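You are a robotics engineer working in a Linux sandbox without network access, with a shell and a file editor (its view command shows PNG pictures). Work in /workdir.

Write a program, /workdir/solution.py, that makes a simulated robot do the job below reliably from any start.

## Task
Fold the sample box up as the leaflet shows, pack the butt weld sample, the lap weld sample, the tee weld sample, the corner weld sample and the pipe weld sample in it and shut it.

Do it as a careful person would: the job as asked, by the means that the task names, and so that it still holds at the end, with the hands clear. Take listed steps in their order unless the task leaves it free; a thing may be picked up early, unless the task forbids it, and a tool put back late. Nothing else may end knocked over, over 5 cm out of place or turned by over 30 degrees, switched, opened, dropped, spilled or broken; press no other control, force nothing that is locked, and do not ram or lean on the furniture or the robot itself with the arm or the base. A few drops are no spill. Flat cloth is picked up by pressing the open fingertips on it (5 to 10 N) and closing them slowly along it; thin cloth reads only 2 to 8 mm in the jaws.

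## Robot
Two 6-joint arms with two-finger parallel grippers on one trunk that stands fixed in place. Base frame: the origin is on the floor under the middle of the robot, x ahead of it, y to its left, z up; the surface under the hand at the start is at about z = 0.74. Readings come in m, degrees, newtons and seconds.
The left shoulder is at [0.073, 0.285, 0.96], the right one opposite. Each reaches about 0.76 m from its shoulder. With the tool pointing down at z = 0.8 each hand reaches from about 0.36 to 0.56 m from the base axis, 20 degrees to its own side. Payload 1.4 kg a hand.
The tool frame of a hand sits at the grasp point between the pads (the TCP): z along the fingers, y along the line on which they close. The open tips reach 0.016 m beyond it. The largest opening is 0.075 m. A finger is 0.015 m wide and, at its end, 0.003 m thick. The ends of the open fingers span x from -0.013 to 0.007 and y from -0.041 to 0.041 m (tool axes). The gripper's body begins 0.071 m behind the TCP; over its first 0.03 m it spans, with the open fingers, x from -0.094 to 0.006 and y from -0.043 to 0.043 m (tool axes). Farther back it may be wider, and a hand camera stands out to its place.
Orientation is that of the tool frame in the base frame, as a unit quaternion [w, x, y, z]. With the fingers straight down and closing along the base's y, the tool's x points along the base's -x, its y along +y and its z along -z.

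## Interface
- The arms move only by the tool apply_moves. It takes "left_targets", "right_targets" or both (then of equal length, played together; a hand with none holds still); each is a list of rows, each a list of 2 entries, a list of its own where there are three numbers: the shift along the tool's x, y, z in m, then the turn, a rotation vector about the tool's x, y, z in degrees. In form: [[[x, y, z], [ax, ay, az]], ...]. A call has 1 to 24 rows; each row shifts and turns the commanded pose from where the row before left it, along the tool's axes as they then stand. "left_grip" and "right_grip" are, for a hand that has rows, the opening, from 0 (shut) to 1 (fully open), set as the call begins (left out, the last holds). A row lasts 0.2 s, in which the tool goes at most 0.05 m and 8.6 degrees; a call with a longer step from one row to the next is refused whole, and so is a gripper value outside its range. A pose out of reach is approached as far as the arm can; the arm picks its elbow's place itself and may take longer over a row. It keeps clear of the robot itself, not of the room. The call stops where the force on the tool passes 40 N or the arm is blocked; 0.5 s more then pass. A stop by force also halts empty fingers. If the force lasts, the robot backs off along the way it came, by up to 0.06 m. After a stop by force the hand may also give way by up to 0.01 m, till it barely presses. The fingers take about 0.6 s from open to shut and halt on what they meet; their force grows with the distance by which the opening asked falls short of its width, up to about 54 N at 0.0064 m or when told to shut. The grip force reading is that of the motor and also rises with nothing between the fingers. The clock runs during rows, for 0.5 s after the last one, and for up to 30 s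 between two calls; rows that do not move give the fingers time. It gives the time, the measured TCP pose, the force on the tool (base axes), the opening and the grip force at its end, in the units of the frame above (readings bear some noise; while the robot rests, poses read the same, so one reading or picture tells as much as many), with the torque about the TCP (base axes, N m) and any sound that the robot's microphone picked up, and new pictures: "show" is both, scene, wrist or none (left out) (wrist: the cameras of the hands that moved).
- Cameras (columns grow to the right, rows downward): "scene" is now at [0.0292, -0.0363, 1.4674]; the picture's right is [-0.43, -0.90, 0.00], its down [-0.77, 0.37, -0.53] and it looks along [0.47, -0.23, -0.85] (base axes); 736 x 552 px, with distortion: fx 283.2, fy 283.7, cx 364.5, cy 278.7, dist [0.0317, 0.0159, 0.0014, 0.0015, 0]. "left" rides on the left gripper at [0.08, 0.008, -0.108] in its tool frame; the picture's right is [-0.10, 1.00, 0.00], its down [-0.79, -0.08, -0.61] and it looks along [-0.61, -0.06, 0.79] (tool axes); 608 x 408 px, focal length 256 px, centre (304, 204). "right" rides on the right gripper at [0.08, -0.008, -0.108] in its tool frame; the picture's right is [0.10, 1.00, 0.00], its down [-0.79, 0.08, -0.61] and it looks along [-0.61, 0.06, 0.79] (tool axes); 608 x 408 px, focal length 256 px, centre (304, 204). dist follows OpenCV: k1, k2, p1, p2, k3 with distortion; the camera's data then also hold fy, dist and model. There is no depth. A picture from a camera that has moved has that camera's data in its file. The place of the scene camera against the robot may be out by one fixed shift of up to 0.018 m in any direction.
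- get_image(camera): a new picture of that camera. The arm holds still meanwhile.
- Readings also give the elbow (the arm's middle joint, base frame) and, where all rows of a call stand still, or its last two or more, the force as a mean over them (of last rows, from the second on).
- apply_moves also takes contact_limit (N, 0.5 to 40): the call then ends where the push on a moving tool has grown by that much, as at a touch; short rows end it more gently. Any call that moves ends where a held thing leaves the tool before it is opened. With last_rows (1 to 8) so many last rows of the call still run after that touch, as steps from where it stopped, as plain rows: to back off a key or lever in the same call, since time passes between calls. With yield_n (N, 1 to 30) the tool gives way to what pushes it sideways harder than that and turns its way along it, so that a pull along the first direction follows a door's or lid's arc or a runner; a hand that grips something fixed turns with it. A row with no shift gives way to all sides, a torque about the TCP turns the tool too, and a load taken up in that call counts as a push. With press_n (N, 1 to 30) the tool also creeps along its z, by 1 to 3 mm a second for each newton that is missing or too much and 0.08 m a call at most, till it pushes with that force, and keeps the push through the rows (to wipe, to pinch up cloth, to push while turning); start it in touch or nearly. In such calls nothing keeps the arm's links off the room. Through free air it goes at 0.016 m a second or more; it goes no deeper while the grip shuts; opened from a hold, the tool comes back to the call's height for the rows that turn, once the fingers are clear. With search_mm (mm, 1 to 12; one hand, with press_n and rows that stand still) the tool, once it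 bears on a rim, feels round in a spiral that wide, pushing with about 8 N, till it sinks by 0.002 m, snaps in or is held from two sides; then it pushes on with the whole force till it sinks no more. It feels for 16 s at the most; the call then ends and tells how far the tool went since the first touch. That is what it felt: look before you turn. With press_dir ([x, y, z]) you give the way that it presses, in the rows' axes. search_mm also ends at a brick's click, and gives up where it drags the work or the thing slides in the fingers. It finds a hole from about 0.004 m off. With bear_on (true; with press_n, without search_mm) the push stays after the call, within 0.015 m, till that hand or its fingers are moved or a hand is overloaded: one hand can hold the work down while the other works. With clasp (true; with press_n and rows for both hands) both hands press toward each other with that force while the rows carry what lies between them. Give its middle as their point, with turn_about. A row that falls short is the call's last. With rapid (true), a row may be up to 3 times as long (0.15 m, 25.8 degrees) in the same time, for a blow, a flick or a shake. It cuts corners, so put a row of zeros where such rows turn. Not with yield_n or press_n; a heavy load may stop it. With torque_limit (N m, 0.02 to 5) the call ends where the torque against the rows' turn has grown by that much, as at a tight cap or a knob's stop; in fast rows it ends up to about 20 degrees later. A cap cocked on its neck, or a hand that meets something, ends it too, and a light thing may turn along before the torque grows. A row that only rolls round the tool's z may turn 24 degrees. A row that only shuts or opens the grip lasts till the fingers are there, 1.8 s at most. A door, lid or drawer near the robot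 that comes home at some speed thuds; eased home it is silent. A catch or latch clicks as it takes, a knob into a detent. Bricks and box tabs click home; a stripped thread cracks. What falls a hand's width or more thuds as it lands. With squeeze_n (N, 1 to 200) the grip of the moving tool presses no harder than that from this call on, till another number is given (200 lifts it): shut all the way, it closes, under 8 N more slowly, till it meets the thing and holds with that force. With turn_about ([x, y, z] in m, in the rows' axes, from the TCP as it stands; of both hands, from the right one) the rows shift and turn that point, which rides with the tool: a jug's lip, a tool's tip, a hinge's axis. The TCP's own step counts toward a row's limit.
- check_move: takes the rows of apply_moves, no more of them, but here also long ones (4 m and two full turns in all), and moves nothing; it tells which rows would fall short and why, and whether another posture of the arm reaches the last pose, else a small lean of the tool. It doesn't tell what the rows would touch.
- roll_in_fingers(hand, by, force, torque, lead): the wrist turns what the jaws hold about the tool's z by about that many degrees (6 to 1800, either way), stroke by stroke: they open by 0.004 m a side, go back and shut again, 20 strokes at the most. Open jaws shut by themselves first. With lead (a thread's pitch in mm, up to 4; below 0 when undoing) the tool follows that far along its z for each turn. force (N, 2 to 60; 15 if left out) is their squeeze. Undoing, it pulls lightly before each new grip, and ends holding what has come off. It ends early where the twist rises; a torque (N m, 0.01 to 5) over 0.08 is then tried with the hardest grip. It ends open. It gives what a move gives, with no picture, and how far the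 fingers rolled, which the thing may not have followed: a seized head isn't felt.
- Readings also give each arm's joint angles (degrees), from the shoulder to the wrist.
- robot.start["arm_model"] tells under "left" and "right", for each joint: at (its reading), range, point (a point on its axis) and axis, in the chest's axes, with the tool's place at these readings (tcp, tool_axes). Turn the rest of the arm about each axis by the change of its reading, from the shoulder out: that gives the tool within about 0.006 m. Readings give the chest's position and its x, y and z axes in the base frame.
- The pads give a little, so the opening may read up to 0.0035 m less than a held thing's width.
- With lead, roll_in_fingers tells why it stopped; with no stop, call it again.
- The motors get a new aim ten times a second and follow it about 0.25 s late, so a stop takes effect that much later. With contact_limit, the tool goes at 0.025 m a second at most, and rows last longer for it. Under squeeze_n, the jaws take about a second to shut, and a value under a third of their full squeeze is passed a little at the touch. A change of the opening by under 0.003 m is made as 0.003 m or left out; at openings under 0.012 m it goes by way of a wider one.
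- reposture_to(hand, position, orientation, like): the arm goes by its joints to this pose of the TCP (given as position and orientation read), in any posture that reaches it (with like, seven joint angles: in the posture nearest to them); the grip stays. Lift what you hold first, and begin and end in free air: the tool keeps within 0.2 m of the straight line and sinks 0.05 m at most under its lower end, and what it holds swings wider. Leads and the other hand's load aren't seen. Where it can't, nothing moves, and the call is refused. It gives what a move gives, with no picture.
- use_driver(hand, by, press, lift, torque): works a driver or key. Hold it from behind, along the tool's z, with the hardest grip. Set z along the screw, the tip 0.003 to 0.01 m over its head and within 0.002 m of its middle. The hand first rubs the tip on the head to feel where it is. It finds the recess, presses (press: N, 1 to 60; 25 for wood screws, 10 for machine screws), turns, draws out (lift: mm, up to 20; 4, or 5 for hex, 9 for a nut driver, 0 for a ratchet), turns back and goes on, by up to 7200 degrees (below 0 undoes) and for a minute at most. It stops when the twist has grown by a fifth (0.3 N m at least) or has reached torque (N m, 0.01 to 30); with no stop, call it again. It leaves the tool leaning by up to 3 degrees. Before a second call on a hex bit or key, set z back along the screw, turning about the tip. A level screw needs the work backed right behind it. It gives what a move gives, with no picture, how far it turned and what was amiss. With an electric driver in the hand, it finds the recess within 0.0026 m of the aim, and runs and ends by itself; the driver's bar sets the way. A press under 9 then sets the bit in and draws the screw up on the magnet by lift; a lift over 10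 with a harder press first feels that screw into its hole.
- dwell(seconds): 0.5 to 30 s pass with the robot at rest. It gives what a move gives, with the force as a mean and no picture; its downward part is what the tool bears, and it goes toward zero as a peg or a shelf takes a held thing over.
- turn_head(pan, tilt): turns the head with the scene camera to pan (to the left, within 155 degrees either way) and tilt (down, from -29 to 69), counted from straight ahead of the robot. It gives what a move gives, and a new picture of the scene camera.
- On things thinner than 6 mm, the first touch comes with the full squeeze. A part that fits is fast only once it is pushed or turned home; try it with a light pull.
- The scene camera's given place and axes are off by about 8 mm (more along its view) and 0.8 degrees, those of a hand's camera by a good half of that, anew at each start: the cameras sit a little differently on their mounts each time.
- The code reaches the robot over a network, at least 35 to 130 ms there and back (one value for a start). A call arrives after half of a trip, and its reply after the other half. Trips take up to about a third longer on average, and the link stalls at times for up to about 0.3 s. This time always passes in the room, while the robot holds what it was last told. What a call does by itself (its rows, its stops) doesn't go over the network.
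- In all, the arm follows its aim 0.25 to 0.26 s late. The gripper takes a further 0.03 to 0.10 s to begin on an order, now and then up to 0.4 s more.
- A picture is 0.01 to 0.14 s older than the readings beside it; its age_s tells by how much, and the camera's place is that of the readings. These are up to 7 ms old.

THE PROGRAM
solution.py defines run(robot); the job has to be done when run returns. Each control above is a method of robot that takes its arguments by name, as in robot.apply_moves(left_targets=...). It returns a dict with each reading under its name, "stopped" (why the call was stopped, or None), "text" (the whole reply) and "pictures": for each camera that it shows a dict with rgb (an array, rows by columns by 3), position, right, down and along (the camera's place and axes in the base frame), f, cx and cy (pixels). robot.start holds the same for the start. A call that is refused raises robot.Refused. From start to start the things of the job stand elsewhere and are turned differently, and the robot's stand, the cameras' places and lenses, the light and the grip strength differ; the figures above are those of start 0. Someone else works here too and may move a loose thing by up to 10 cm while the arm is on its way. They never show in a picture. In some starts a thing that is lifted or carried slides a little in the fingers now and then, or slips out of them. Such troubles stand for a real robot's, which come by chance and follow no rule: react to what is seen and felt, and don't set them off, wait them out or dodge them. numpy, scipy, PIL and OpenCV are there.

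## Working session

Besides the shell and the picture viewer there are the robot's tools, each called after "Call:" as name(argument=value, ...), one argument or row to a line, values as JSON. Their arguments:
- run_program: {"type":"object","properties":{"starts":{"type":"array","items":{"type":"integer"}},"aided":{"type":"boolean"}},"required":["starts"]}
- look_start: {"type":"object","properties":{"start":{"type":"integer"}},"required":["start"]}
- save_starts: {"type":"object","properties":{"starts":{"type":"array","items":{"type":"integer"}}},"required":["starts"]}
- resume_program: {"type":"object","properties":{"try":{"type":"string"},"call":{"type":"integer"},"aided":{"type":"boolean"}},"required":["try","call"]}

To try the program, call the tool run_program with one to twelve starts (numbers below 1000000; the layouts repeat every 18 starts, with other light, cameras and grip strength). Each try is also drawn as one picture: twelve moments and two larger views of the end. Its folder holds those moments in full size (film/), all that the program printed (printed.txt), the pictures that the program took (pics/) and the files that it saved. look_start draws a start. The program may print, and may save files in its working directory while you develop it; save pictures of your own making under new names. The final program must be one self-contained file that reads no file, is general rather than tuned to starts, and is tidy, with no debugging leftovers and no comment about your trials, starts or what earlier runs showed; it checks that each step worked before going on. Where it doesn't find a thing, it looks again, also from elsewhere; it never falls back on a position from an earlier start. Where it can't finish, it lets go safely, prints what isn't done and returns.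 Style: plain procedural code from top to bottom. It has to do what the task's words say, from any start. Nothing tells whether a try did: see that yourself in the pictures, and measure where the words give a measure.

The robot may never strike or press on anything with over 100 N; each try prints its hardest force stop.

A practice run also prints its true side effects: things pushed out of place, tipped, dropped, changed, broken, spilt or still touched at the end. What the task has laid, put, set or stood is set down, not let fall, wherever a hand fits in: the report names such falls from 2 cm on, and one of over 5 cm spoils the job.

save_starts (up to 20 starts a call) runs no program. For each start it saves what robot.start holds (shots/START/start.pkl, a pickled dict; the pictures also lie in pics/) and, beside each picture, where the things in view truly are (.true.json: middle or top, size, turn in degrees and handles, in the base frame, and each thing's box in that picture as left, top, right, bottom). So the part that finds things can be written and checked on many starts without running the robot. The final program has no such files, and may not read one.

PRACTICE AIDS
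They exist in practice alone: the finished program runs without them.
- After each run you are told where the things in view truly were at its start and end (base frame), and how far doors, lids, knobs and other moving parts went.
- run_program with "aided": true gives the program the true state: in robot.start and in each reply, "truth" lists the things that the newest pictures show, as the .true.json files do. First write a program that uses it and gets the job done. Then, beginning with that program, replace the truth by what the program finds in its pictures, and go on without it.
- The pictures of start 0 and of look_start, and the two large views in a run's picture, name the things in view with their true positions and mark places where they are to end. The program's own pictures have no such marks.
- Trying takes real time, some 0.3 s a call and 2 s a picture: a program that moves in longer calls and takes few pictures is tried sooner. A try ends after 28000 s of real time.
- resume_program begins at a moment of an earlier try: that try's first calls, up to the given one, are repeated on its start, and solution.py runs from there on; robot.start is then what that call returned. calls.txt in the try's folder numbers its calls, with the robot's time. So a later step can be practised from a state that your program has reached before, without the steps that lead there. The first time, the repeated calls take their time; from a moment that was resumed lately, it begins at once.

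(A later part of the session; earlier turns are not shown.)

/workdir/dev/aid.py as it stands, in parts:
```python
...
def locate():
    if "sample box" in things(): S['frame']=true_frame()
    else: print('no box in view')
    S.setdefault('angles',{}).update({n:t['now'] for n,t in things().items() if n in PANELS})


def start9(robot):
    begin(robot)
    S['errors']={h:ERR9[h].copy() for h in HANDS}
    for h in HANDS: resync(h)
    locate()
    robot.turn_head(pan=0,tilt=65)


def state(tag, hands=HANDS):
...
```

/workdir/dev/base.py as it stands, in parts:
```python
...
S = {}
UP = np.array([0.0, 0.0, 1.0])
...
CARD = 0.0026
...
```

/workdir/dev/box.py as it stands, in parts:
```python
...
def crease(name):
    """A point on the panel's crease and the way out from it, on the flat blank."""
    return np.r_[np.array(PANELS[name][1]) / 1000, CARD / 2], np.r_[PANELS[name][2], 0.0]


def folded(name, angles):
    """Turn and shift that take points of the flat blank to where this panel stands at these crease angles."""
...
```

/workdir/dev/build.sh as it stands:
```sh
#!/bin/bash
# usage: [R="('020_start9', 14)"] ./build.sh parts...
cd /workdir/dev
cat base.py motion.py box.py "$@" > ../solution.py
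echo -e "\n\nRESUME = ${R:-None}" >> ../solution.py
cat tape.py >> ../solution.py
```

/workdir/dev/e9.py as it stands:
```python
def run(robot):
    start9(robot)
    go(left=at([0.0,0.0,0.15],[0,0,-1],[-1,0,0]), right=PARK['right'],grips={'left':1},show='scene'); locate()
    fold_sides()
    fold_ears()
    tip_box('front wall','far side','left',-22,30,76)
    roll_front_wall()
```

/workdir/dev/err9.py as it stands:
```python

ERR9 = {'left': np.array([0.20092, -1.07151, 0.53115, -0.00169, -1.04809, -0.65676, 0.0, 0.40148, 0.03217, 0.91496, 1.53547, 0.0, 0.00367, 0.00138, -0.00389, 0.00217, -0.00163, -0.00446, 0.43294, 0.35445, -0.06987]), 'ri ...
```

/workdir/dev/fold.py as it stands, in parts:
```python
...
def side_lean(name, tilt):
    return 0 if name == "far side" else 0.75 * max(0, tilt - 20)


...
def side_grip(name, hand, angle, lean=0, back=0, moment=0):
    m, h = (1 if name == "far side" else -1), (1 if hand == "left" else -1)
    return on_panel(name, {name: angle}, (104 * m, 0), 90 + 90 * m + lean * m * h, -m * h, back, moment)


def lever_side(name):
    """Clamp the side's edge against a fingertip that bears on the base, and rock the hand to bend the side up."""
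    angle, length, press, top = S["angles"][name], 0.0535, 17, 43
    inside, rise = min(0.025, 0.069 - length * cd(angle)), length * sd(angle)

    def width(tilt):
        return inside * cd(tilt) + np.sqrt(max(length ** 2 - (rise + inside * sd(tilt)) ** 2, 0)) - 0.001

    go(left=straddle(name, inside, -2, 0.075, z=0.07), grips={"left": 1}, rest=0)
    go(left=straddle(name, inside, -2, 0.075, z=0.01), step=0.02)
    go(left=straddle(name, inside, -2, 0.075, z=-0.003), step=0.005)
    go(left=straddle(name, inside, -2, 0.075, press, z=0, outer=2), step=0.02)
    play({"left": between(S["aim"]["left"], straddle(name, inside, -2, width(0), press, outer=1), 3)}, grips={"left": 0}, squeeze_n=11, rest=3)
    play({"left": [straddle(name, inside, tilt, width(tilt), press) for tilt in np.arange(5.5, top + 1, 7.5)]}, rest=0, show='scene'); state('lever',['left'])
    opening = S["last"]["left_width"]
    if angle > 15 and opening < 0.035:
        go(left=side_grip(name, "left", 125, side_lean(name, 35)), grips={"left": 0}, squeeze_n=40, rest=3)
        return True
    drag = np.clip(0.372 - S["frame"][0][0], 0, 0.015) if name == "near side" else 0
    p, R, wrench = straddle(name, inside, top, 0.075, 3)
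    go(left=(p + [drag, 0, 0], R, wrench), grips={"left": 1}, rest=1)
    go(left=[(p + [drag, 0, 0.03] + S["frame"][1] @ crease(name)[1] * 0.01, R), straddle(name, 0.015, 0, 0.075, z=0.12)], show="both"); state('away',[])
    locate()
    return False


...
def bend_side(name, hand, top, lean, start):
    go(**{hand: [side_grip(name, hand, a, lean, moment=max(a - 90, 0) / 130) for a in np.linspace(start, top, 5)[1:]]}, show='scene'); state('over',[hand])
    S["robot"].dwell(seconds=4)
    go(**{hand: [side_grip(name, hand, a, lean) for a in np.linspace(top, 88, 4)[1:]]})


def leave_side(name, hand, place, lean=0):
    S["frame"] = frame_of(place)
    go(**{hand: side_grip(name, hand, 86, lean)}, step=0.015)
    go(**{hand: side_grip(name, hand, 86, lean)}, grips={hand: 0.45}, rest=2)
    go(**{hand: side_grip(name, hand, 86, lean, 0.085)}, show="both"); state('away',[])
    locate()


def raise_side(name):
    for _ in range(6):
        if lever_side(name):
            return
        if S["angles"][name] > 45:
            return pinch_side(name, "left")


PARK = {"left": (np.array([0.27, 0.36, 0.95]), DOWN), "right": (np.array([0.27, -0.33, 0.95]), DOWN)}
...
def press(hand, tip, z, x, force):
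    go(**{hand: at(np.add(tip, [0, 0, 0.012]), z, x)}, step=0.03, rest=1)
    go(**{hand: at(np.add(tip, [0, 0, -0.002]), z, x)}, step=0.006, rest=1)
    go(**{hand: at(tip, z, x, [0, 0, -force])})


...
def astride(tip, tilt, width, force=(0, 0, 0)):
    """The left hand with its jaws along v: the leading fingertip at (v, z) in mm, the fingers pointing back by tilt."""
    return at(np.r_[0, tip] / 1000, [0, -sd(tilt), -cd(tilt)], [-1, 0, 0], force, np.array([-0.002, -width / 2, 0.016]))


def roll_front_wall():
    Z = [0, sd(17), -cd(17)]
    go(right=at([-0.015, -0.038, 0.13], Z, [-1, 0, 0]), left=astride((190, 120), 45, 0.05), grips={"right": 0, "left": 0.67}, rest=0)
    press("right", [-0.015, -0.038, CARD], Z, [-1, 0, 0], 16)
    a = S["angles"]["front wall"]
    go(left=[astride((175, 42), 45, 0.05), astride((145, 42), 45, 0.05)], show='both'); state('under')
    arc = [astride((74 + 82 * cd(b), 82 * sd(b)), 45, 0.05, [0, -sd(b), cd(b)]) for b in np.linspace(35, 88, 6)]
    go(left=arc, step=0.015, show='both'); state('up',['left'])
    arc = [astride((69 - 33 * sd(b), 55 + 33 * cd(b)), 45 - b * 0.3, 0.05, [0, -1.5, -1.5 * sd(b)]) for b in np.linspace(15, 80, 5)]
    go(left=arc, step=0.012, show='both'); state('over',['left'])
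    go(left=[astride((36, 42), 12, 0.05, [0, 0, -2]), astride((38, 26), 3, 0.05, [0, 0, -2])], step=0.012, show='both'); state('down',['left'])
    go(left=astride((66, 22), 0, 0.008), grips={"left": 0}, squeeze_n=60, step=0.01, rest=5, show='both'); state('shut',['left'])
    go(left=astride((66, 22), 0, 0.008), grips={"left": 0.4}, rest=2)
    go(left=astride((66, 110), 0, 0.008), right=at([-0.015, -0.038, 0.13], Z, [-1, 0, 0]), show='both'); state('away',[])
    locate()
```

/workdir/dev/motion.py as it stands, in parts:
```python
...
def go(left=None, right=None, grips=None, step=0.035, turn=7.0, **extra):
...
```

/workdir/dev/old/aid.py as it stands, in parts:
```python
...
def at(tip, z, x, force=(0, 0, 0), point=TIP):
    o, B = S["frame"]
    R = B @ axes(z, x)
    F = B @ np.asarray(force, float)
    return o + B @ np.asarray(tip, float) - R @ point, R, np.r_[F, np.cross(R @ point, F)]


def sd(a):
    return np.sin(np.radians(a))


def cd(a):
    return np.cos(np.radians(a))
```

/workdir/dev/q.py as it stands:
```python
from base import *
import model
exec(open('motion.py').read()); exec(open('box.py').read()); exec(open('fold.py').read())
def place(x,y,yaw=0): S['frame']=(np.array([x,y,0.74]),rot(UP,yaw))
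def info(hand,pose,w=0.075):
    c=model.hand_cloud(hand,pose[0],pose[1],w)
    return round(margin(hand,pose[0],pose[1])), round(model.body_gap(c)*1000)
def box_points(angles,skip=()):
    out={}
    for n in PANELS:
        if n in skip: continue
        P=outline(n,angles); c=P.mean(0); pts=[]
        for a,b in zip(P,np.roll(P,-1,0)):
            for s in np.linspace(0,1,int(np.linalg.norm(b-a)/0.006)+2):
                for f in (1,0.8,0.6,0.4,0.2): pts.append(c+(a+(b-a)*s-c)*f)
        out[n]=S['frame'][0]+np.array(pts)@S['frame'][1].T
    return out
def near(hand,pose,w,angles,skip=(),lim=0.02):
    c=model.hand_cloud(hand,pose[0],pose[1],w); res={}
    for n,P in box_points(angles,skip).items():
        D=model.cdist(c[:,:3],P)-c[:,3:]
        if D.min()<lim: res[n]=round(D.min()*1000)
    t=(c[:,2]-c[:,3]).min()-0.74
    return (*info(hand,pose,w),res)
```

View /workdir/v/a.png

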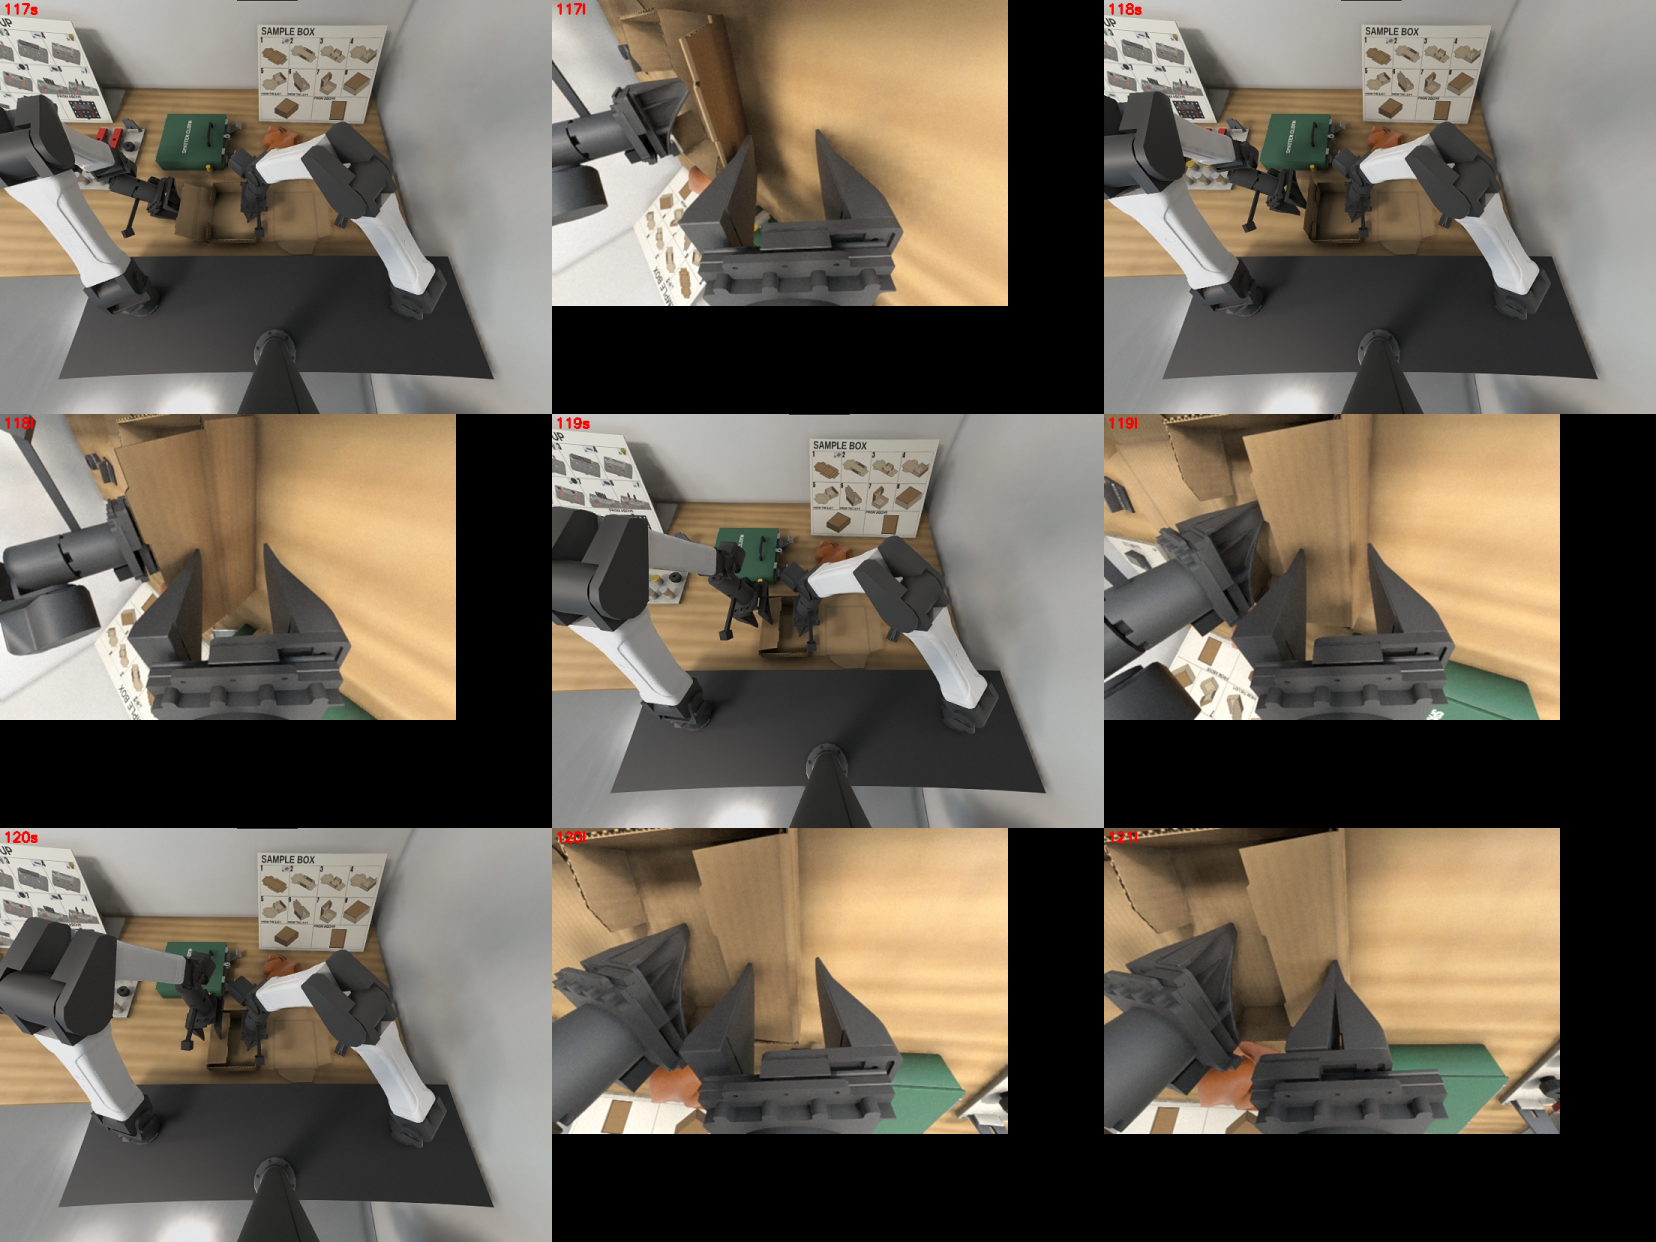

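```bash
cd /workdir/dev; python3 - <<'E'
s=open('fold.py').read()
i=s.index('def roll_front_wall')
s=s[:i]+'''def on_inner_wall(front, fold, reach, tilt, width, push):
    """The leading fingertip on the inner wall's outer face, reach (mm) from the base along the card."""
    R, t = folded("inner wall", {"front wall": front, "wall top": min(0.6 * fold, 90), "inner wall": fold - min(0.6 * fold, 90)})
    tip = R @ [0, 0.074 + reach / 1000, -0.001] + t
    return astride(1000 * tip[1:], tilt, width, push * R[:, 2])


def roll_front_wall():
    Z = [0, sd(17), -cd(17)]
    go(right=at([-0.015, -0.038, 0.13], Z, [-1, 0, 0]), left=astride((190, 120), 45, 0.05), grips={"right": 0, "left": 0.67}, rest=0)
    press("right", [-0.015, -0.038, CARD], Z, [-1, 0, 0], 16)
    go(left=[astride((185, 50), 45, 0.05), on_inner_wall(32, 0, 92, 45, 0.05, 0)], show='both'); state('under')
    go(left=[on_inner_wall(a, 0, 92, 45, 0.05, 1) for a in np.linspace(40, 86, 6)], step=0.015, show='both'); state('up',['left'])
    for fold in (30,60,90,110,130,150):
        go(left=[on_inner_wall(86, f, 92 - f / 45, np.interp(f, [0, 90, 150], [45, 25, 0]), 0.05, 1 + f / 45) for f in (fold-10,fold)], step=0.012, show='both'); state(f'over{fold}',['left'])
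    go(left=astride((66, 22), 0, 0.008), grips={"left": 0}, squeeze_n=60, step=0.01, rest=5, show='both'); state('shut',['left'])
    go(left=astride((66, 22), 0, 0.008), grips={"left": 0.4}, rest=2)
    go(left=astride((66, 110), 0, 0.008), right=at([-0.015, -0.038, 0.13], Z, [-1, 0, 0]), show='both'); state('away',[])
    locate()
'''
open('fold.py','w').write(s)
E
R="('029_start9',116)" ./build.sh aid.py err9.py fold.py e9.py; sed -n 110,118p ../runs/029_start9/calls.txt | cut -c1-150
```

```text
110 252.0 s apply_moves
111 253.4 s apply_moves
112 255.0 s apply_moves
113 259.0 s apply_moves
114 260.8 s apply_moves
115 262.2 s apply_moves
116 264.2 s apply_moves
117 266.0 s apply_moves
118 269.2 s apply_moves
```

Call:
resume_program(
  try="029_start9",
  call=116,
  aided=true,
)

```text
start 9: the program ran to its end; ended at 284 s after 11 calls; force stops 0; side effects: none; picture: runs/030_start9/film.png
truly, at the start (base frame, m): sample box middle [0.332, 0.153, 0.741], turned 178.0 degrees; butt weld sample middle [0.486, -0.196, 0.754], turned 4.0 degrees; sample box inside top [0.331, 0.151, 0.743], turned 178.0 degrees; lap weld sample middle [0.457, -0.309, 0.758], turned 74.0 degrees; tee weld sample middle [0.312, -0.214, 0.752], turned -38.0 degrees; corner weld sample middle [0.583, -0.265, 0.762], turned -3.0 degrees; pipe weld sample middle [0.293, -0.288, 0.752], turned 67.0 degrees; sample box lid flap middle [0.319, -0.134, 0.741], turned to 0.0 degrees (shut 90.0, open 0.0); sample box right back ear middle [0.209, 0.058, 0.741], turned to 0.0 degrees (shut 90.0, open 0.0); sample box back wall middle [0.327, 0.052, 0.741], turned to -0.0 degrees (shut 90.0, open 0.0); sample box right lid wing middle [0.216, -0.042, 0.741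], turned to 0.0 degrees (shut 90.0, open 0.0); sample box right side middle [0.214, 0.158, 0.741], turned to -0.0 degrees (shut 90.0, open 0.0); sample box lid middle [0.323, -0.043, 0.741], turned to 0.0 degrees (shut 90.0, open 0.0); sample box left back ear middle [0.445, 0.048, 0.741], turned to 0.0 degrees (shut 90.0, open 0.0); sample box left lid wing middle [0.43, -0.051, 0.741], turned to 0.0 degrees (shut 90.0, open 0.0); sample box right front ear middle [0.218, 0.258, 0.741], turned to -0.0 degrees (shut 90.0, open 0.0)
truly, at the end (base frame, m): sample box middle [0.328, 0.112, 0.741], turned 180.0 degrees; butt weld sample middle [0.486, -0.196, 0.754], turned 4.0 degrees; sample box inside top [0.328, 0.11, 0.743], turned 180.0 degrees; tee weld sample middle [0.31, -0.225, 0.752], turned -24.0 degrees; pipe weld sample middle [0.293, -0.288, 0.752], turned 67.0 degrees; sample box inner wall middle [0.328, 0.208, 0.814], turned to 31.1 degrees (shut 90.0, open 0.0); sample box wall top middle [0.328, 0.219, 0.787], turned to 31.4 degrees (shut 90.0, open 0.0); sample box front wall middle [0.328, 0.202, 0.763], turned to 52.1 degrees (shut 90.0, open 0.0); sample box right front ear middle [0.262, 0.185, 0.772], turned to 85.0 degrees (shut 90.0, open 0.0); sample box left front ear middle [0.393, 0.185, 0.771], turned to 84.3 degrees (shut 90.0, open 0.0); sample box right back ear middle [0.262, 0.038, 0.772], turned to 83.7 degrees (shut 90.0, open 0.0); sample box right side middle [0.233, 0.112, 0.768], turned to 82.3 degrees (shut 90.0, open 0.0); sample box left back ear middle [0.393, 0.038, 0.771], turned to 83.1 degrees (shut 90.0, open 0.0); sample box back wall middle [0.328, 0.011, 0.741], turned to 0.0 degrees (shut 90.0, open 0.0);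 sample box left side middle [0.422, 0.112, 0.768], turned to 84.3 degrees (shut 90.0, open 0.0); locking pin middle [0.488, 0.225, 0.769], turned 0.0 degrees
truly, parts that move: sample box lid flap turns from 90 (shut) to 0 (open) degrees: 0 at the start, 0 to 0.7 on the way, 0.7 at the end; sample box right back ear turns from 90 (shut) to 0 (open) degrees: 0 at the start, -0.9 to 145.9 on the way, 83.7 at the end; sample box back wall turns from 90 (shut) to 0 (open) degrees: -0 at the start, -1.5 to 1.6 on the way, 0 at the end; sample box right lid wing turns from 90 (shut) to 0 (open) degrees: 0 at the start, 0 to 0.7 on the way, 0.6 at the end; sample box right side turns from 90 (shut) to 0 (open) degrees: -0 at the start, -0 to 87.3 on the way, 82.3 at the end; sample box lid turns from 90 (shut) to 0 (open) degrees: 0 at the start, -0.1 to 1.4 on the way, -0.1 at the end; sample box left back ear turns from 90 (shut) to 0 (open) degrees: 0 at the start, -5.6 to 143.8 on the way, 83.1 at the end; sample box left lid wing turns from 90 (shut) to 0 (open) degrees: 0 at the start, 0 to 1.3 on the way, 1.2 at the end
=========== resumed at 116
[under] #117 t=266.7 box=[326 128 741] yaw=1 tilt=0 | Fbe=83  Ffe=84  Fside=84  frontW=39  Nbe=84  Nfe=84  Nside=81
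      l tip=[ -5.8 167.9  29.9] aim=[ -2. 171.  30.] rot=[-0.1  0.6 -0.3] F=[1.  0.3 0.6] w=0.05 m=41
      r tip=[-19.8 -42.9   2.3] aim=[-15. -38.   3.] rot=[-1.5  0.4  0.1] F=[ 0.1 -1.8 20.5] w=0.0 m=58
[up] #118 t=268.9 box=[326 128 741] yaw=1 tilt=0 | Fbe=83  Ffe=88  Fside=83  frontW=83  innerW=3  Nbe=84  Nfe=88  Nside=80  top=4
      l tip=[ -6.3 101.1  72.5] aim=[ -2. 100.  75.] rot=[ 0.6  1.  -0.2] F=[-0.4  2.7 -1. ] w=0.05 m=44
[over30] #119 t=270.5 box=[326 128 741] yaw=1 tilt=0 | Fbe=83  Ffe=93  Fside=83  frontW=91  innerW=8  Nbe=84  Nfe=92  Nside=80  top=10
      l tip=[-2.7 84.  73.3] aim=[-2. 84. 75.] rot=[-0.   0.1  0. ] F=[0.6 3.  0.9] w=0.05 m=50
[over60] #120 t=271.9 box=[326 128 741] yaw=1 tilt=0 | Fbe=83  Ffe=113  Fside=83  frontW=93  innerW=13  Nbe=84  Nfe=105  Nside=80  top=27
      l tip=[-3.6 72.  67.1] aim=[-2. 71. 66.] rot=[0.1 0.3 0.1] F=[1.3 3.4 2.7] w=0.05 m=50
[over90] #121 t=273.3 box=[326 128 741] yaw=1 tilt=0 | Fbe=83  Ffe=111  Fside=83  frontW=92  innerW=13  Nbe=84  Nfe=106  Nside=81  top=59
      l tip=[-4.2 63.2 54. ] aim=[-2. 65. 53.] rot=[-0.6  0.6  0.2] F=[-0.1  2.1  5.5] w=0.0503 m=50
[over110] #122 t=274.7 box=[326 128 741] yaw=1 tilt=0 | Fbe=83  Ffe=109  Fside=83  frontW=92  innerW=26  Nbe=84  Nfe=107  Nside=83  top=57
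      l tip=[-4.1 64.  51.7] aim=[-2. 67. 44.] rot=[-1.4  1.2  0.4] F=[-0.1  3.2 11.7] w=0.0503 m=51
[over130] #123 t=276.1 box=[326 128 741] yaw=1 tilt=0 | Fbe=83  Ffe=108  Fside=83  frontW=92  innerW=38  Nbe=84  Nfe=107  Nside=83  top=53
      l tip=[-3.8 65.6 52. ] aim=[-2. 71. 37.] rot=[-2.5  1.2  0.3] F=[-0.8  1.7 16.5] w=0.0503 m=53
[over150] #124 t=277.6 box=[326 128 741] yaw=1 tilt=0 | Fbe=83  Ffe=107  Fside=84  frontW=92  innerW=42  Nbe=84  Nfe=106  Nside=84  top=52
      l tip=[-3.6 67.  54. ] aim=[-2. 78. 32.] rot=[-3.8  1.4  0.2] F=[-1.2 -0.8 19.5] w=0.0503 m=54
[shut] #125 t=279.6 box=[326 128 741] yaw=1 tilt=0 | Fbe=83  Ffe=100  Fside=85  frontW=91  innerW=33  Nbe=84  Nfe=101  Nside=85  top=61
      l tip=[-1.8 65.6 56.9] aim=[-2. 70. 22.] rot=[-1.5  1.3 -0.4] F=[-0.9  3.  26.8] w=0.0 m=55
[away] #127 t=284.2 box=[328 112 741] yaw=0 tilt=0 | Fbe=83  Ffe=84  Fside=84  frontW=52  innerW=31  Nbe=84  Nfe=85  Nside=82  top=31
```

```bash
cd /workdir/dev; python3 - <<'E'
s=open('fold.py').read()
s=s.replace("""    return astride(1000 * tip[1:], tilt, width, push * R[:, 2])""","""    return astride(1000 * tip[1:], tilt, width, push * R[:, 2] if np.isscalar(push) else push)""")
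s=s.replace("for fold in (30,60,90,110,130,150):","for fold in (30,60):")
s=s.replace("""    go(left=astride((66, 22), 0, 0.008), grips={"left": 0}, squeeze_n=60""","""    for front, fold, push in ((84,70,(0,0.5,-3)),(82,85,(0,1,-4)),(82,105,(0,1,-4)),(84,125,(0,1,-4)),(86,145,(0,2,-3))):
        go(left=on_inner_wall(front, fold, 87, np.interp(fold, [0, 90, 150], [45, 25, 0]), 0.05, push), step=0.006, show='both'); state(f'over{fold}',['left'])
    go(left=astride((66, 22), 0, 0.008), grips={"left": 0}, squeeze_n=60""")
s=s.replace("""    go(left=astride((66, 110), 0, 0.008), right=at([-0.015, -0.038, 0.13], Z, [-1, 0, 0]), show='both'); state('away',[])""","""    go(left=astride((66, 110), 0, 0.008), show='both'); state('away',[])
    go(right=at([-0.015, -0.038, 0.13], Z, [-1, 0, 0]), show='both'); state('away',[])""")
open('fold.py','w').write(s)
E
R="('030_start9',120)" ./build.sh aid.py err9.py fold.py e9.py
```

```text
(no output)
```

Call:
resume_program(
  try="030_start9",
  call=120,
  aided=true,
)

```text
start 9: the program ran to its end; ended at 288 s after 9 calls; force stops 0; side effects: none; picture: runs/031_start9/film.png
truly, at the start (base frame, m): sample box middle [0.332, 0.153, 0.741], turned 178.0 degrees; butt weld sample middle [0.486, -0.196, 0.754], turned 4.0 degrees; sample box inside top [0.331, 0.151, 0.743], turned 178.0 degrees; lap weld sample middle [0.457, -0.309, 0.758], turned 74.0 degrees; tee weld sample middle [0.312, -0.214, 0.752], turned -38.0 degrees; corner weld sample middle [0.583, -0.265, 0.762], turned -3.0 degrees; pipe weld sample middle [0.293, -0.288, 0.752], turned 67.0 degrees; sample box lid flap middle [0.319, -0.134, 0.741], turned to 0.0 degrees (shut 90.0, open 0.0); sample box right back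 ear middle [0.209, 0.058, 0.741], turned to 0.0 degrees (shut 90.0, open 0.0); sample box back wall middle [0.327, 0.052, 0.741], turned to -0.0 degrees (shut 90.0, open 0.0); sample box right lid wing middle [0.216, -0.042, 0.741], turned to 0.0 degrees (shut 90.0, open 0.0); sample box right side middle [0.214, 0.158, 0.741], turned to -0.0 degrees (shut 90.0, open 0.0); sample box lid middle [0.323, -0.043, 0.741], turned to 0.0 degrees (shut 90.0, open 0.0); sample box left back ear middle [0.445, 0.048, 0.741], turned to 0.0 degrees (shut 90.0, open 0.0); sample box left lid wing middle [0.43, -0.051, 0.741], turned to 0.0 degrees (shut 90.0, open 0.0); sample box right front ear middle [0.218, 0.258, 0.741], turned to -0.0 degrees (shut 90.0, open 0.0)
truly, at the end (base frame, m): sample box middle [0.325, 0.126, 0.741], turned -179.0 degrees; butt weld sample middle [0.486, -0.196, 0.754], turned 4.0 degrees; sample box inside top [0.326, 0.124, 0.743], turned -179.0 degrees; tee weld sample middle [0.31, -0.221, 0.752], turned -28.0 degrees; pipe weld sample middle [0.293, -0.288, 0.752], turned 67.0 degrees; sample box inner wall middle [0.324, 0.211, 0.803], turned to 66.3 degrees (shut 90.0, open 0.0); sample box wall top middle [0.324, 0.233, 0.787], turned to 31.0 degrees (shut 90.0, open 0.0); sample box front wall middle [0.324, 0.217, 0.762], turned to 51.9 degrees (shut 90.0, open 0.0); sample box right front ear middle [0.258, 0.199, 0.772], turned to 84.9 degrees (shut 90.0, open 0.0); sample box left front ear middle [0.39, 0.201, 0.771], turned to 84.2 degrees (shut 90.0, open 0.0); sample box right back ear middle [0.26, 0.052, 0.772], turned to 83.8 degrees (shut 90.0, open 0.0); sample box left back ear middle [0.392, 0.053, 0.771], turned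 to 83.3 degrees (shut 90.0, open 0.0); sample box right side middle [0.23, 0.125, 0.768], turned to 82.2 degrees (shut 90.0, open 0.0); sample box left side middle [0.42, 0.127, 0.768], turned to 84.3 degrees (shut 90.0, open 0.0); sample box back wall middle [0.327, 0.025, 0.742], turned to 0.0 degrees (shut 90.0, open 0.0); locking pin middle [0.488, 0.225, 0.769], turned 0.0 degrees
truly, parts that move: sample box lid flap turns from 90 (shut) to 0 (open) degrees: 0 at the start, 0 to 0 on the way, 0 at the end; sample box right back ear turns from 90 (shut) to 0 (open) degrees: 0 at the start, 0 to 83.8 on the way, 83.8 at the end; sample box back wall turns from 90 (shut) to 0 (open) degrees: -0 at the start, -0 to 0.1 on the way, 0 at the end; sample box right lid wing turns from 90 (shut) to 0 (open) degrees: 0 at the start, 0 to 0.6 on the way, 0.6 at the end; sample box right side turns from 90 (shut) to 0 (open) degrees: -0 at the start, -0 to 87.8 on the way, 82.2 at the end; sample box lid turns from 90 (shut) to 0 (open) degrees: 0 at the start, -0.1 to 0 on the way, -0.1 at the end; sample box left back ear turns from 90 (shut) to 0 (open) degrees: 0 at the start, 0 to 83.3 on the way, 83.3 at the end; sample box left lid wing turns from 90 (shut) to 0 (open) degrees: 0 at the start, 0 to 0 on the way, 0 at the end
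=========== resumed at 120
[over60] #120 t=271.9 box=[326 128 741] yaw=1 tilt=0 | Fbe=83  Ffe=113  Fside=83  frontW=93  innerW=13  Nbe=84  Nfe=105  Nside=80  top=27
      l tip=[-3.6 72.  67.1] aim=[-2. 71. 66.] rot=[0.1 0.3 0.1] F=[1.3 3.4 2.7] w=0.05 m=50
[over70] #121 t=273.9 box=[326 128 741] yaw=1 tilt=0 | Fbe=83  Ffe=110  Fside=83  frontW=92  innerW=12  Nbe=84  Nfe=103  Nside=80  top=35
      l tip=[-4.5 71.2 63.3] aim=[-2. 74. 61.] rot=[-0.9  0.7  0.5] F=[-0.7  1.2  6.6] w=0.0503 m=50
[over85] #122 t=275.1 box=[326 128 741] yaw=1 tilt=0 | Fbe=83  Ffe=103  Fside=83  frontW=92  innerW=12  Nbe=84  Nfe=101  Nside=80  top=49
      l tip=[-4.5 68.1 57.8] aim=[-2. 73. 56.] rot=[-1.6  0.8  0.3] F=[ 0.8 -0.1  7.3] w=0.0503 m=50
[over105] #123 t=276.5 box=[326 128 741] yaw=1 tilt=0 | Fbe=83  Ffe=101  Fside=83  frontW=92  innerW=22  Nbe=84  Nfe=103  Nside=83  top=57
      l tip=[-4.  66.2 52.6] aim=[-2. 72. 49.] rot=[-1.9  1.   0. ] F=[-2.6  0.7  8.5] w=0.0503 m=51
[over125] #124 t=277.9 box=[326 128 741] yaw=1 tilt=0 | Fbe=83  Ffe=100  Fside=83  frontW=91  innerW=38  Nbe=84  Nfe=102  Nside=84  top=54
      l tip=[-4.1 67.  50.9] aim=[-2. 73. 41.] rot=[-2.   1.1  0.2] F=[-1.3  1.2 12.1] w=0.0503 m=52
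[over145] #125 t=279.3 box=[326 128 741] yaw=1 tilt=0 | Fbe=83  Ffe=98  Fside=84  frontW=91  innerW=59  Nbe=84  Nfe=100  Nside=84  top=45
      l tip=[-3.8 69.3 50.1] aim=[-2. 77. 35.] rot=[-2.5  1.4  0. ] F=[-0.8  0.7 15.5] w=0.0503 m=54
[shut] #126 t=281.3 box=[326 128 741] yaw=1 tilt=0 | Fbe=83  Ffe=90  Fside=88  frontW=90  innerW=121  Nbe=84  Nfe=90  Nside=88  top=59
      l tip=[-3.8 70.  42.1] aim=[-2. 70. 22.] rot=[-0.1  0.8 -0.5] F=[-0.1  2.7 17.6] w=0.0078 m=55
[away] #128 t=285.2 box=[326 128 741] yaw=1 tilt=0 | Fbe=83  Ffe=84  Fside=84  frontW=52  innerW=66  Nbe=84  Nfe=85  Nside=82  top=31
[away] #129 t=287.5 box=[325 126 741] yaw=1 tilt=0 | Fbe=83  Ffe=84  Fside=84  frontW=52  innerW=66  Nbe=84  Nfe=85  Nside=82  top=31
```

```bash
cd /workdir/dev; python3 - <<'E'
s=open('fold.py').read()
i=s.index("    go(left=[astride((185, 50), 45, 0.05)")
s=s[:i]+'''    go(left=[astride((190, 55), 45, 0.05), on_inner_wall(32, 0, 96, 45, 0.05, 0)], rest=0)
    go(left=[on_inner_wall(a, 0, 96, 45, 0.05, 1) for a in np.linspace(40, 86, 6)], step=0.015, show='both'); state('up',['left'])
    for front, fold, reach, tilt, push in ((86,25,96,35,(0,-2,-1)),(86,50,95,20,(0,-2,-2.5)),(80,75,93,5,(0,0,-4)),(78,100,93,0,(0,1,-4)),(80,120,93,0,(0,1,-4)),(85,140,96,0,(0,1,-4)),(88,152,103,0,(0,1,-3))):
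        go(left=on_inner_wall(front, fold, reach, tilt, 0.05, push), step=0.006, turn=4, show='both'); state(f'over{fold}',['left'])
    go(left=astride((70.5, 14), 0, 0), grips={"left": 0}, squeeze_n=12, step=0.01, rest=7, show='both'); state('shut',['left'])
    go(left=astride((70.5, 14), 0, 0), grips={"left": 0.4}, rest=2)
    go(left=astride((70.5, 110), 0, 0), show='both'); state('away',[])
    go(right=at([-0.015, -0.038, 0.13], Z, [-1, 0, 0]), show='both'); state('away',[])
    locate()
'''
open('fold.py','w').write(s)
E
R="('030_start9',116)" ./build.sh aid.py err9.py fold.py e9.py
```

```text
(no output)
```

Call:
resume_program(
  try="029_start9",
  call=116,
  aided=true,
)

```text
start 9: the program ran to its end; ended at 288 s after 13 calls; force stops 1, the hardest at 40 N; side effects: none; picture: runs/032_start9/film.png
truly, at the start (base frame, m): sample box middle [0.332, 0.153, 0.741], turned 178.0 degrees; butt weld sample middle [0.486, -0.196, 0.754], turned 4.0 degrees; sample box inside top [0.331, 0.151, 0.743], turned 178.0 degrees; lap weld sample middle [0.457, -0.309, 0.758], turned 74.0 degrees; tee weld sample middle [0.312, -0.214, 0.752], turned -38.0 degrees; corner weld sample middle [0.583, -0.265, 0.762], turned -3.0 degrees; pipe weld sample middle [0.293, -0.288, 0.752], turned 67.0 degrees; sample box lid flap middle [0.319, -0.134, 0.741], turned to 0.0 degrees (shut 90.0, open 0.0); sample box right back ear middle [0.209, 0.058, 0.741], turned to 0.0 degrees (shut 90.0, open 0.0); sample box back wall middle [0.327, 0.052, 0.741], turned to -0.0 degrees (shut 90.0, open 0.0); sample box right lid wing middle [0.216, -0.042, 0.741], turned to 0.0 degrees (shut 90.0, open 0.0); sample box right side middle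 [0.214, 0.158, 0.741], turned to -0.0 degrees (shut 90.0, open 0.0); sample box lid middle [0.323, -0.043, 0.741], turned to 0.0 degrees (shut 90.0, open 0.0); sample box left back ear middle [0.445, 0.048, 0.741], turned to 0.0 degrees (shut 90.0, open 0.0); sample box left lid wing middle [0.43, -0.051, 0.741], turned to 0.0 degrees (shut 90.0, open 0.0); sample box right front ear middle [0.218, 0.258, 0.741], turned to -0.0 degrees (shut 90.0, open 0.0)
truly, at the end (base frame, m): sample box middle [0.327, 0.13, 0.741], turned -179.0 degrees; butt weld sample middle [0.486, -0.196, 0.754], turned 4.0 degrees; sample box inside top [0.327, 0.128, 0.743], turned -179.0 degrees; lap weld sample middle [0.457, -0.309, 0.758], turned 74.0 degrees; tee weld sample middle [0.31, -0.221, 0.752], turned -28.0 degrees; corner weld sample middle [0.583, -0.265, 0.762], turned -3.0 degrees; pipe weld sample middle [0.293, -0.288, 0.752], turned 67.0 degrees; sample box inner wall middle [0.326, 0.233, 0.805], turned to 59.8 degrees (shut 90.0, open 0.0); sample box front wall middle [0.326, 0.224, 0.759], turned to 42.2 degrees (shut 90.0, open 0.0); sample box wall top middle [0.325, 0.245, 0.78], turned to 20.5 degrees (shut 90.0, open 0.0); sample box right front ear middle [0.26, 0.203, 0.772], turned to 85.0 degrees (shut 90.0, open 0.0); sample box left front ear middle [0.391, 0.205, 0.771], turned to 84.3 degrees (shut 90.0, open 0.0); sample box right side middle [0.232, 0.129, 0.768], turned to 82.3 degrees (shut 90.0, open 0.0); sample box left side middle [0.421, 0.131, 0.768], turned to 84.3 degrees (shut 90.0, open 0.0); sample box right back ear middle [0.262, 0.055, 0.772], turned to 83.7 degrees (shut 90.0, open 0.0); sample box left back ear middle [0.393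, 0.057, 0.771], turned to 83.0 degrees (shut 90.0, open 0.0)
truly, parts that move: sample box lid flap turns from 90 (shut) to 0 (open) degrees: 0 at the start, 0 to 0 on the way, 0 at the end; sample box right back ear turns from 90 (shut) to 0 (open) degrees: 0 at the start, 0 to 83.8 on the way, 83.7 at the end; sample box back wall turns from 90 (shut) to 0 (open) degrees: -0 at the start, -0 to 0.5 on the way, 0.5 at the end; sample box right lid wing turns from 90 (shut) to 0 (open) degrees: 0 at the start, 0 to 0.6 on the way, 0.6 at the end; sample box right side turns from 90 (shut) to 0 (open) degrees: -0 at the start, -0 to 84.6 on the way, 82.3 at the end; sample box lid turns from 90 (shut) to 0 (open) degrees: 0 at the start, -0.7 to 0 on the way, -0.7 at the end; sample box left back ear turns from 90 (shut) to 0 (open) degrees: 0 at the start, 0 to 83.3 on the way, 83 at the end; sample box left lid wing turns from 90 (shut) to 0 (open) degrees: 0 at the start, 0 to 0 on the way, 0 at the end
01.  79.] rot=[ 0.6  0.7 -0. ] F=[ 1.   2.5 -0.8] w=0.05 m=44
[over25] #119 t=270.9 box=[326 128 741] yaw=1 tilt=0 | Fbe=83  Ffe=92  Fside=83  frontW=91  innerW=8  Nbe=84  Nfe=91  Nside=80  top=9
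      l tip=[-3.1 83.8 80.6] aim=[-2. 86. 81.] rot=[-0.3 -0.   0.1] F=[1.1 2.3 0.7] w=0.05 m=50
[over50] #120 t=272.7 box=[326 128 741] yaw=1 tilt=0 | Fbe=83  Ffe=108  Fside=83  frontW=92  innerW=13  Nbe=84  Nfe=103  Nside=80  top=23
      l tip=[-4.1 73.6 78.8] aim=[-2. 75. 78.] rot=[-0.3  0.3 -0.1] F=[-0.5  3.   2.3] w=0.05 m=50
[over75] #121 t=274.5 box=[326 128 741] yaw=1 tilt=0 | Fbe=83  Ffe=103  Fside=83  frontW=92  innerW=12  Nbe=84  Nfe=98  Nside=80  top=43
      l tip=[-4.1 73.2 72.5] aim=[-2. 75. 73.] rot=[-0.3  0.3  0.2] F=[-1.3  1.   4.5] w=0.05 m=47
[over100] #122 t=276.1 box=[326 128 741] yaw=1 tilt=0 | Fbe=83  Ffe=101  Fside=83  frontW=92  innerW=32  Nbe=84  Nfe=98  Nside=81  top=43
      l tip=[-3.4 70.4 65.4] aim=[-2. 72. 61.] rot=[-0.3  0.5 -0.4] F=[-2.   0.9  7.6] w=0.05 m=48
[over120] #123 t=277.7 box=[326 128 741] yaw=1 tilt=0 | Fbe=83  Ffe=97  Fside=83  frontW=91  innerW=63  Nbe=84  Nfe=96  Nside=82  top=38
      l tip=[-3.7 70.4 54.9] aim=[-2. 70. 48.] rot=[-0.1  0.5 -0. ] F=[ 0.2  0.9 11.1] w=0.05 m=50
[over140] #124 t=279.4 box=[326 128 741] yaw=1 tilt=0 | Fbe=83  Ffe=93  Fside=83  frontW=91  innerW=93  Nbe=84  Nfe=92  Nside=83  top=31
      l tip=[-3.7 65.1 39.5] aim=[-2. 70. 32.] rot=[-1.1  0.5  0.3] F=[ 0.1 -0.4 11.9] w=0.0503 m=54
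[over152] #125 t=280.9 box=[326 128 741] yaw=1 tilt=0 | Fbe=83  Ffe=89  Fside=84  frontW=89  innerW=101  Nbe=84  Nfe=89  Nside=84  top=32
      l tip=[-3.  60.3 15.2] aim=[-2. 70. 19.] rot=[-2.3  0.3  0.2] F=[-0.6 -2.3  2.8] w=0.0503 m=54
[shut] #126 t=283.7 box=[326 129 741] yaw=1 tilt=0 | Fbe=83  Ffe=89  Fside=84  frontW=89  innerW=105  Nbe=84  Nfe=89  Nside=84  top=32
      l tip=[-2.2 58.  13.3] aim=[-2. 70. 14.] rot=[-2.6  0.1  0.1] F=[-0.6 -1.4 -0.6] w=0.0405 m=54
!! stopped in row 4 (right hand): the force on the tool passed its limit at 40 N (the readings are from after the stop); the commanded pose is now the measured one []
[away] #128 t=286.2 box=[327 130 741] yaw=1 tilt=0 | Fbe=83  Ffe=84  Fside=84  frontW=43  innerW=61  Nbe=84  Nfe=85  Nside=82  top=21 || stopped in row 4 (right hand): the force on the tool passed its limit at 40 N (the readings are from after the
[away] #129 t=288.4 box=[327 130 741] yaw=1 tilt=0 | Fbe=83  Ffe=84  Fside=84  frontW=42  innerW=60  Nbe=84  Nfe=85  Nside=82  top=20
```

```bash
cd /workdir/dev; cat model.py; cat >> fold.py <<'E'


def edge_grip(name, hand, angle, tool, reach=0.04, back=0, push=0):
    """The panel's edge between the fingertips; the panel stands at angle, the hand only at tool."""
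    hinge, out = crease(name)
    m, h = (1 if name == "far side" else -1), (1 if hand == "left" else -1)
    along, Z = out * cd(angle) + UP * sd(angle), -(out * cd(tool) + UP * sd(tool))
    tip = hinge + reach * along + (0.053 - reach) * sd(angle - tool) / 2 * (out * -sd(tool) + UP * cd(tool)) - back * Z
    return at(tip, Z, [0, h, 0], -push * UP)


def flatten_side(name, hand, top=158, lean=125, squeeze=10, force=12):
    a = S["angles"][name]
    go(**{hand: edge_grip(name, hand, a, 90, back=0.05)}, grips={hand: 0.5}, rest=0)
    go(**{hand: edge_grip(name, hand, a, 90)}, step=0.02)
    go(**{hand: edge_grip(name, hand, a, 90)}, grips={hand: 0}, squeeze_n=squeeze, rest=5, show='scene'); state('grip',[hand])
    def on(a, load=1):
        return edge_grip(name, hand, a, np.interp(a, [90, 115, top], [90, 112, lean]), push=load * np.interp(a, [85, 100, top], [0, 4, force]))
    for part in ((95,105,115),(125,135),(145,),(top,)):
        go(**{hand: [on(a) for a in part]}, step=0.01, show='both'); state('over',[hand])
    S["robot"].dwell(seconds=4)
    go(**{hand: [on(a, 0.5) for a in np.linspace(top, 92, 7)[1:]]}, step=0.01, show='scene'); state('back',[hand])
    go(**{hand: on(92, 0)}, grips={hand: 0.45}, rest=2)
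    go(**{hand: edge_grip(name, hand, 92, 90, back=0.05)}, show='both'); state('away',[])
    locate()
E
cat > e10.py <<'E'
def run(robot):
    start9(robot)
    go(left=at([0.0,0.0,0.15],[0,0,-1],[-1,0,0]), right=PARK['right'],grips={'left':1},show='scene'); locate()
    raise_side("far side")
    bend_side("far side", "left", 146, 0, 120)
    leave_side("far side", "left", (0.375, 0.15, 0))
    flatten_side("far side", "left")
E
cat > t3.py <<'E'
from q import *
for x in (0.33,0.375):
  place(x,0.15)
  for name,ang in (('far side',{}),('near side',{'far side':90})):
    for a,t in ((85,90),(115,112),(135,118),(158,125),(158,135)):
        print(x,name,a,t,near('left',edge_grip(name,'left',a,t),0.01,dict(ang,**{name:a}),skip=(name,)))
print(side_grip('far side','left',88)[1], edge_grip('far side','left',88,88)[1])
E
python3 t3.py; ls ../runs | tail -8; cut -c1-60 ../runs/029_start9/calls.txt | sed -n 24,33p
```

```text
from base import *
def arm_points(hand,p,R):
    q=joints_for(hand,p,R)
    a,sh,el,pi_,yaw,roll=np.radians(q)
    b=np.array([0.06,0.3 if hand=='left' else -0.3,0.96]); e=np.array([np.cos(a),np.sin(a),0])
    s=b+0.02*e; E=s+0.264*(np.sin(sh)*e+np.cos(sh)*UP)
    W=p-0.1663*R[:,2]-0.044*R[:,0]
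    pit=pi_+sh+el-np.pi/2
    d=np.cos(pit)*e-np.sin(pit)*UP; n=np.sin(pit)*e+np.cos(pit)*UP
    return s,E,W-0.074*d,W,d,n

from scipy.spatial.distance import cdist
def _finger(sign,w):
    pts=[]
    for z,x0,t in [(0.016,-0.009,0.003),(0.006,-0.019,0.005),(-0.004,-0.029,0.0075),(-0.014,-0.039,0.010),(-0.024,-0.048,0.013),(-0.034,-0.058,0.016),(-0.044,-0.07,0.02),(-0.055,-0.092,0.026),(-0.071,-0.092,0.026)]:
        for x in np.linspace(x0,0.005,max(2,int((0.005-x0)/0.01)+1)):
            for y in (0,t): pts.append([x,sign*(w/2+y),z,0])
    return pts
def hand_cloud(hand,p,R,w=0.075):
    pts=_finger(1,w)+_finger(-1,w)
    for z in (-0.075,-0.095):
        for x in np.linspace(-0.094,0.006,9):
            for y in np.linspace(-0.047,0.047,9): pts.append([x,y,z,0])
    for z in np.arange(-0.11,-0.2,-0.02): pts.append([-0.044,0,z,0.03])
    s=0.008 if hand=='left' else -0.008
    pts.append([0.08,s,-0.108,0.022])
    for x in np.arange(-0.01,0.07,0.012): pts.append([x,s*(x+0.044)/0.124,-0.108,0.006])
    pts=np.array(pts); pts[:,:3]=p+pts[:,:3]@R.T
    sh,E,P,W,d,n=arm_points(hand,p,R)
    ex=[np.r_[W+n*t,r] for t,r in ((0.0,0.032),(0.03,0.036),(0.055,0.042))]+[np.r_[P,0.04],np.r_[(P+W)/2+0.03*n,0.035]]
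    ex+=[np.r_[P+(E-P)*t,0.04] for t in np.linspace(0.1,1,8)]
    return np.vstack([pts,ex])
def gap(a,b):
    D=cdist(a[:,:3],b[:,:3])-a[:,3:]-b[:,3]
    return D.min(),np.unravel_index(D.argmin(),D.shape)
def body_gap(c):
    dx=c[:,0]-0.15; dz=c[:,2]-0.86
    return (np.where((dx>0)&(dz>0),np.hypot(dx,dz),np.maximum(dx,dz))-c[:,3]).min()
0.33 far side 85 90 (41, 229, {})
0.33 far side 115 112 (52, 169, {})
0.33 far side 135 118 (44, 139, {})
0.33 far side 158 125 (36, 100, {'base': 12})
0.33 far side 158 135 (30, 66, {'base': 11})
0.33 near side 85 90 (40, 39, {})
0.33 near side 115 112 (35, 98, {})
0.33 near side 135 118 (28, 111, {})
0.33 near side 158 125 (21, 122, {'base': 12})
0.33 near side 158 135 (9, 122, {'base': 11, 'far side': 15, 'far back ear': 17})
0.375 far side 85 90 (34, 253, {})
0.375 far side 115 112 (57, 214, {})
0.375 far side 135 118 (53, 180, {})
0.375 far side 158 125 (44, 139, {'base': 12})
0.375 far side 158 135 (37, 100, {'base': 11})
0.375 near side 85 90 (48, 83, {})
0.375 near side 115 112 (29, 143, {})
0.375 near side 135 118 (21, 156, {})
0.375 near side 158 125 (13, 167, {'base': 12})
0.375 near side 158 135 (-2, 167, {'base': 11, 'far side': 14, 'far back ear': 17})
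[[ 0.      0.9994 -0.0349]
 [ 1.     -0.      0.    ]
 [ 0.     -0.0349 -0.9994]] [[ 0.      0.9994 -0.0349]
 [ 1.      0.      0.    ]
 [ 0.     -0.0349 -0.9994]]
025_start9
026_start9
027_start9
028_start9
029_start9
030_start9
031_start9
032_start9
24 44.6 s apply_moves
25 46.8 s apply_moves
26 48.6 s apply_moves
27 53.2 s dwell
28 56.2 s apply_moves
29 58.0 s apply_moves
30 59.4 s apply_moves
31 60.9 s apply_moves
32 62.9 s apply_moves
33 64.7 s apply_moves
```

```bash
cd /workdir/dev; R="('029_start9',31)" ./build.sh aid.py err9.py fold.py e10.py
```

```text
(no output)
```

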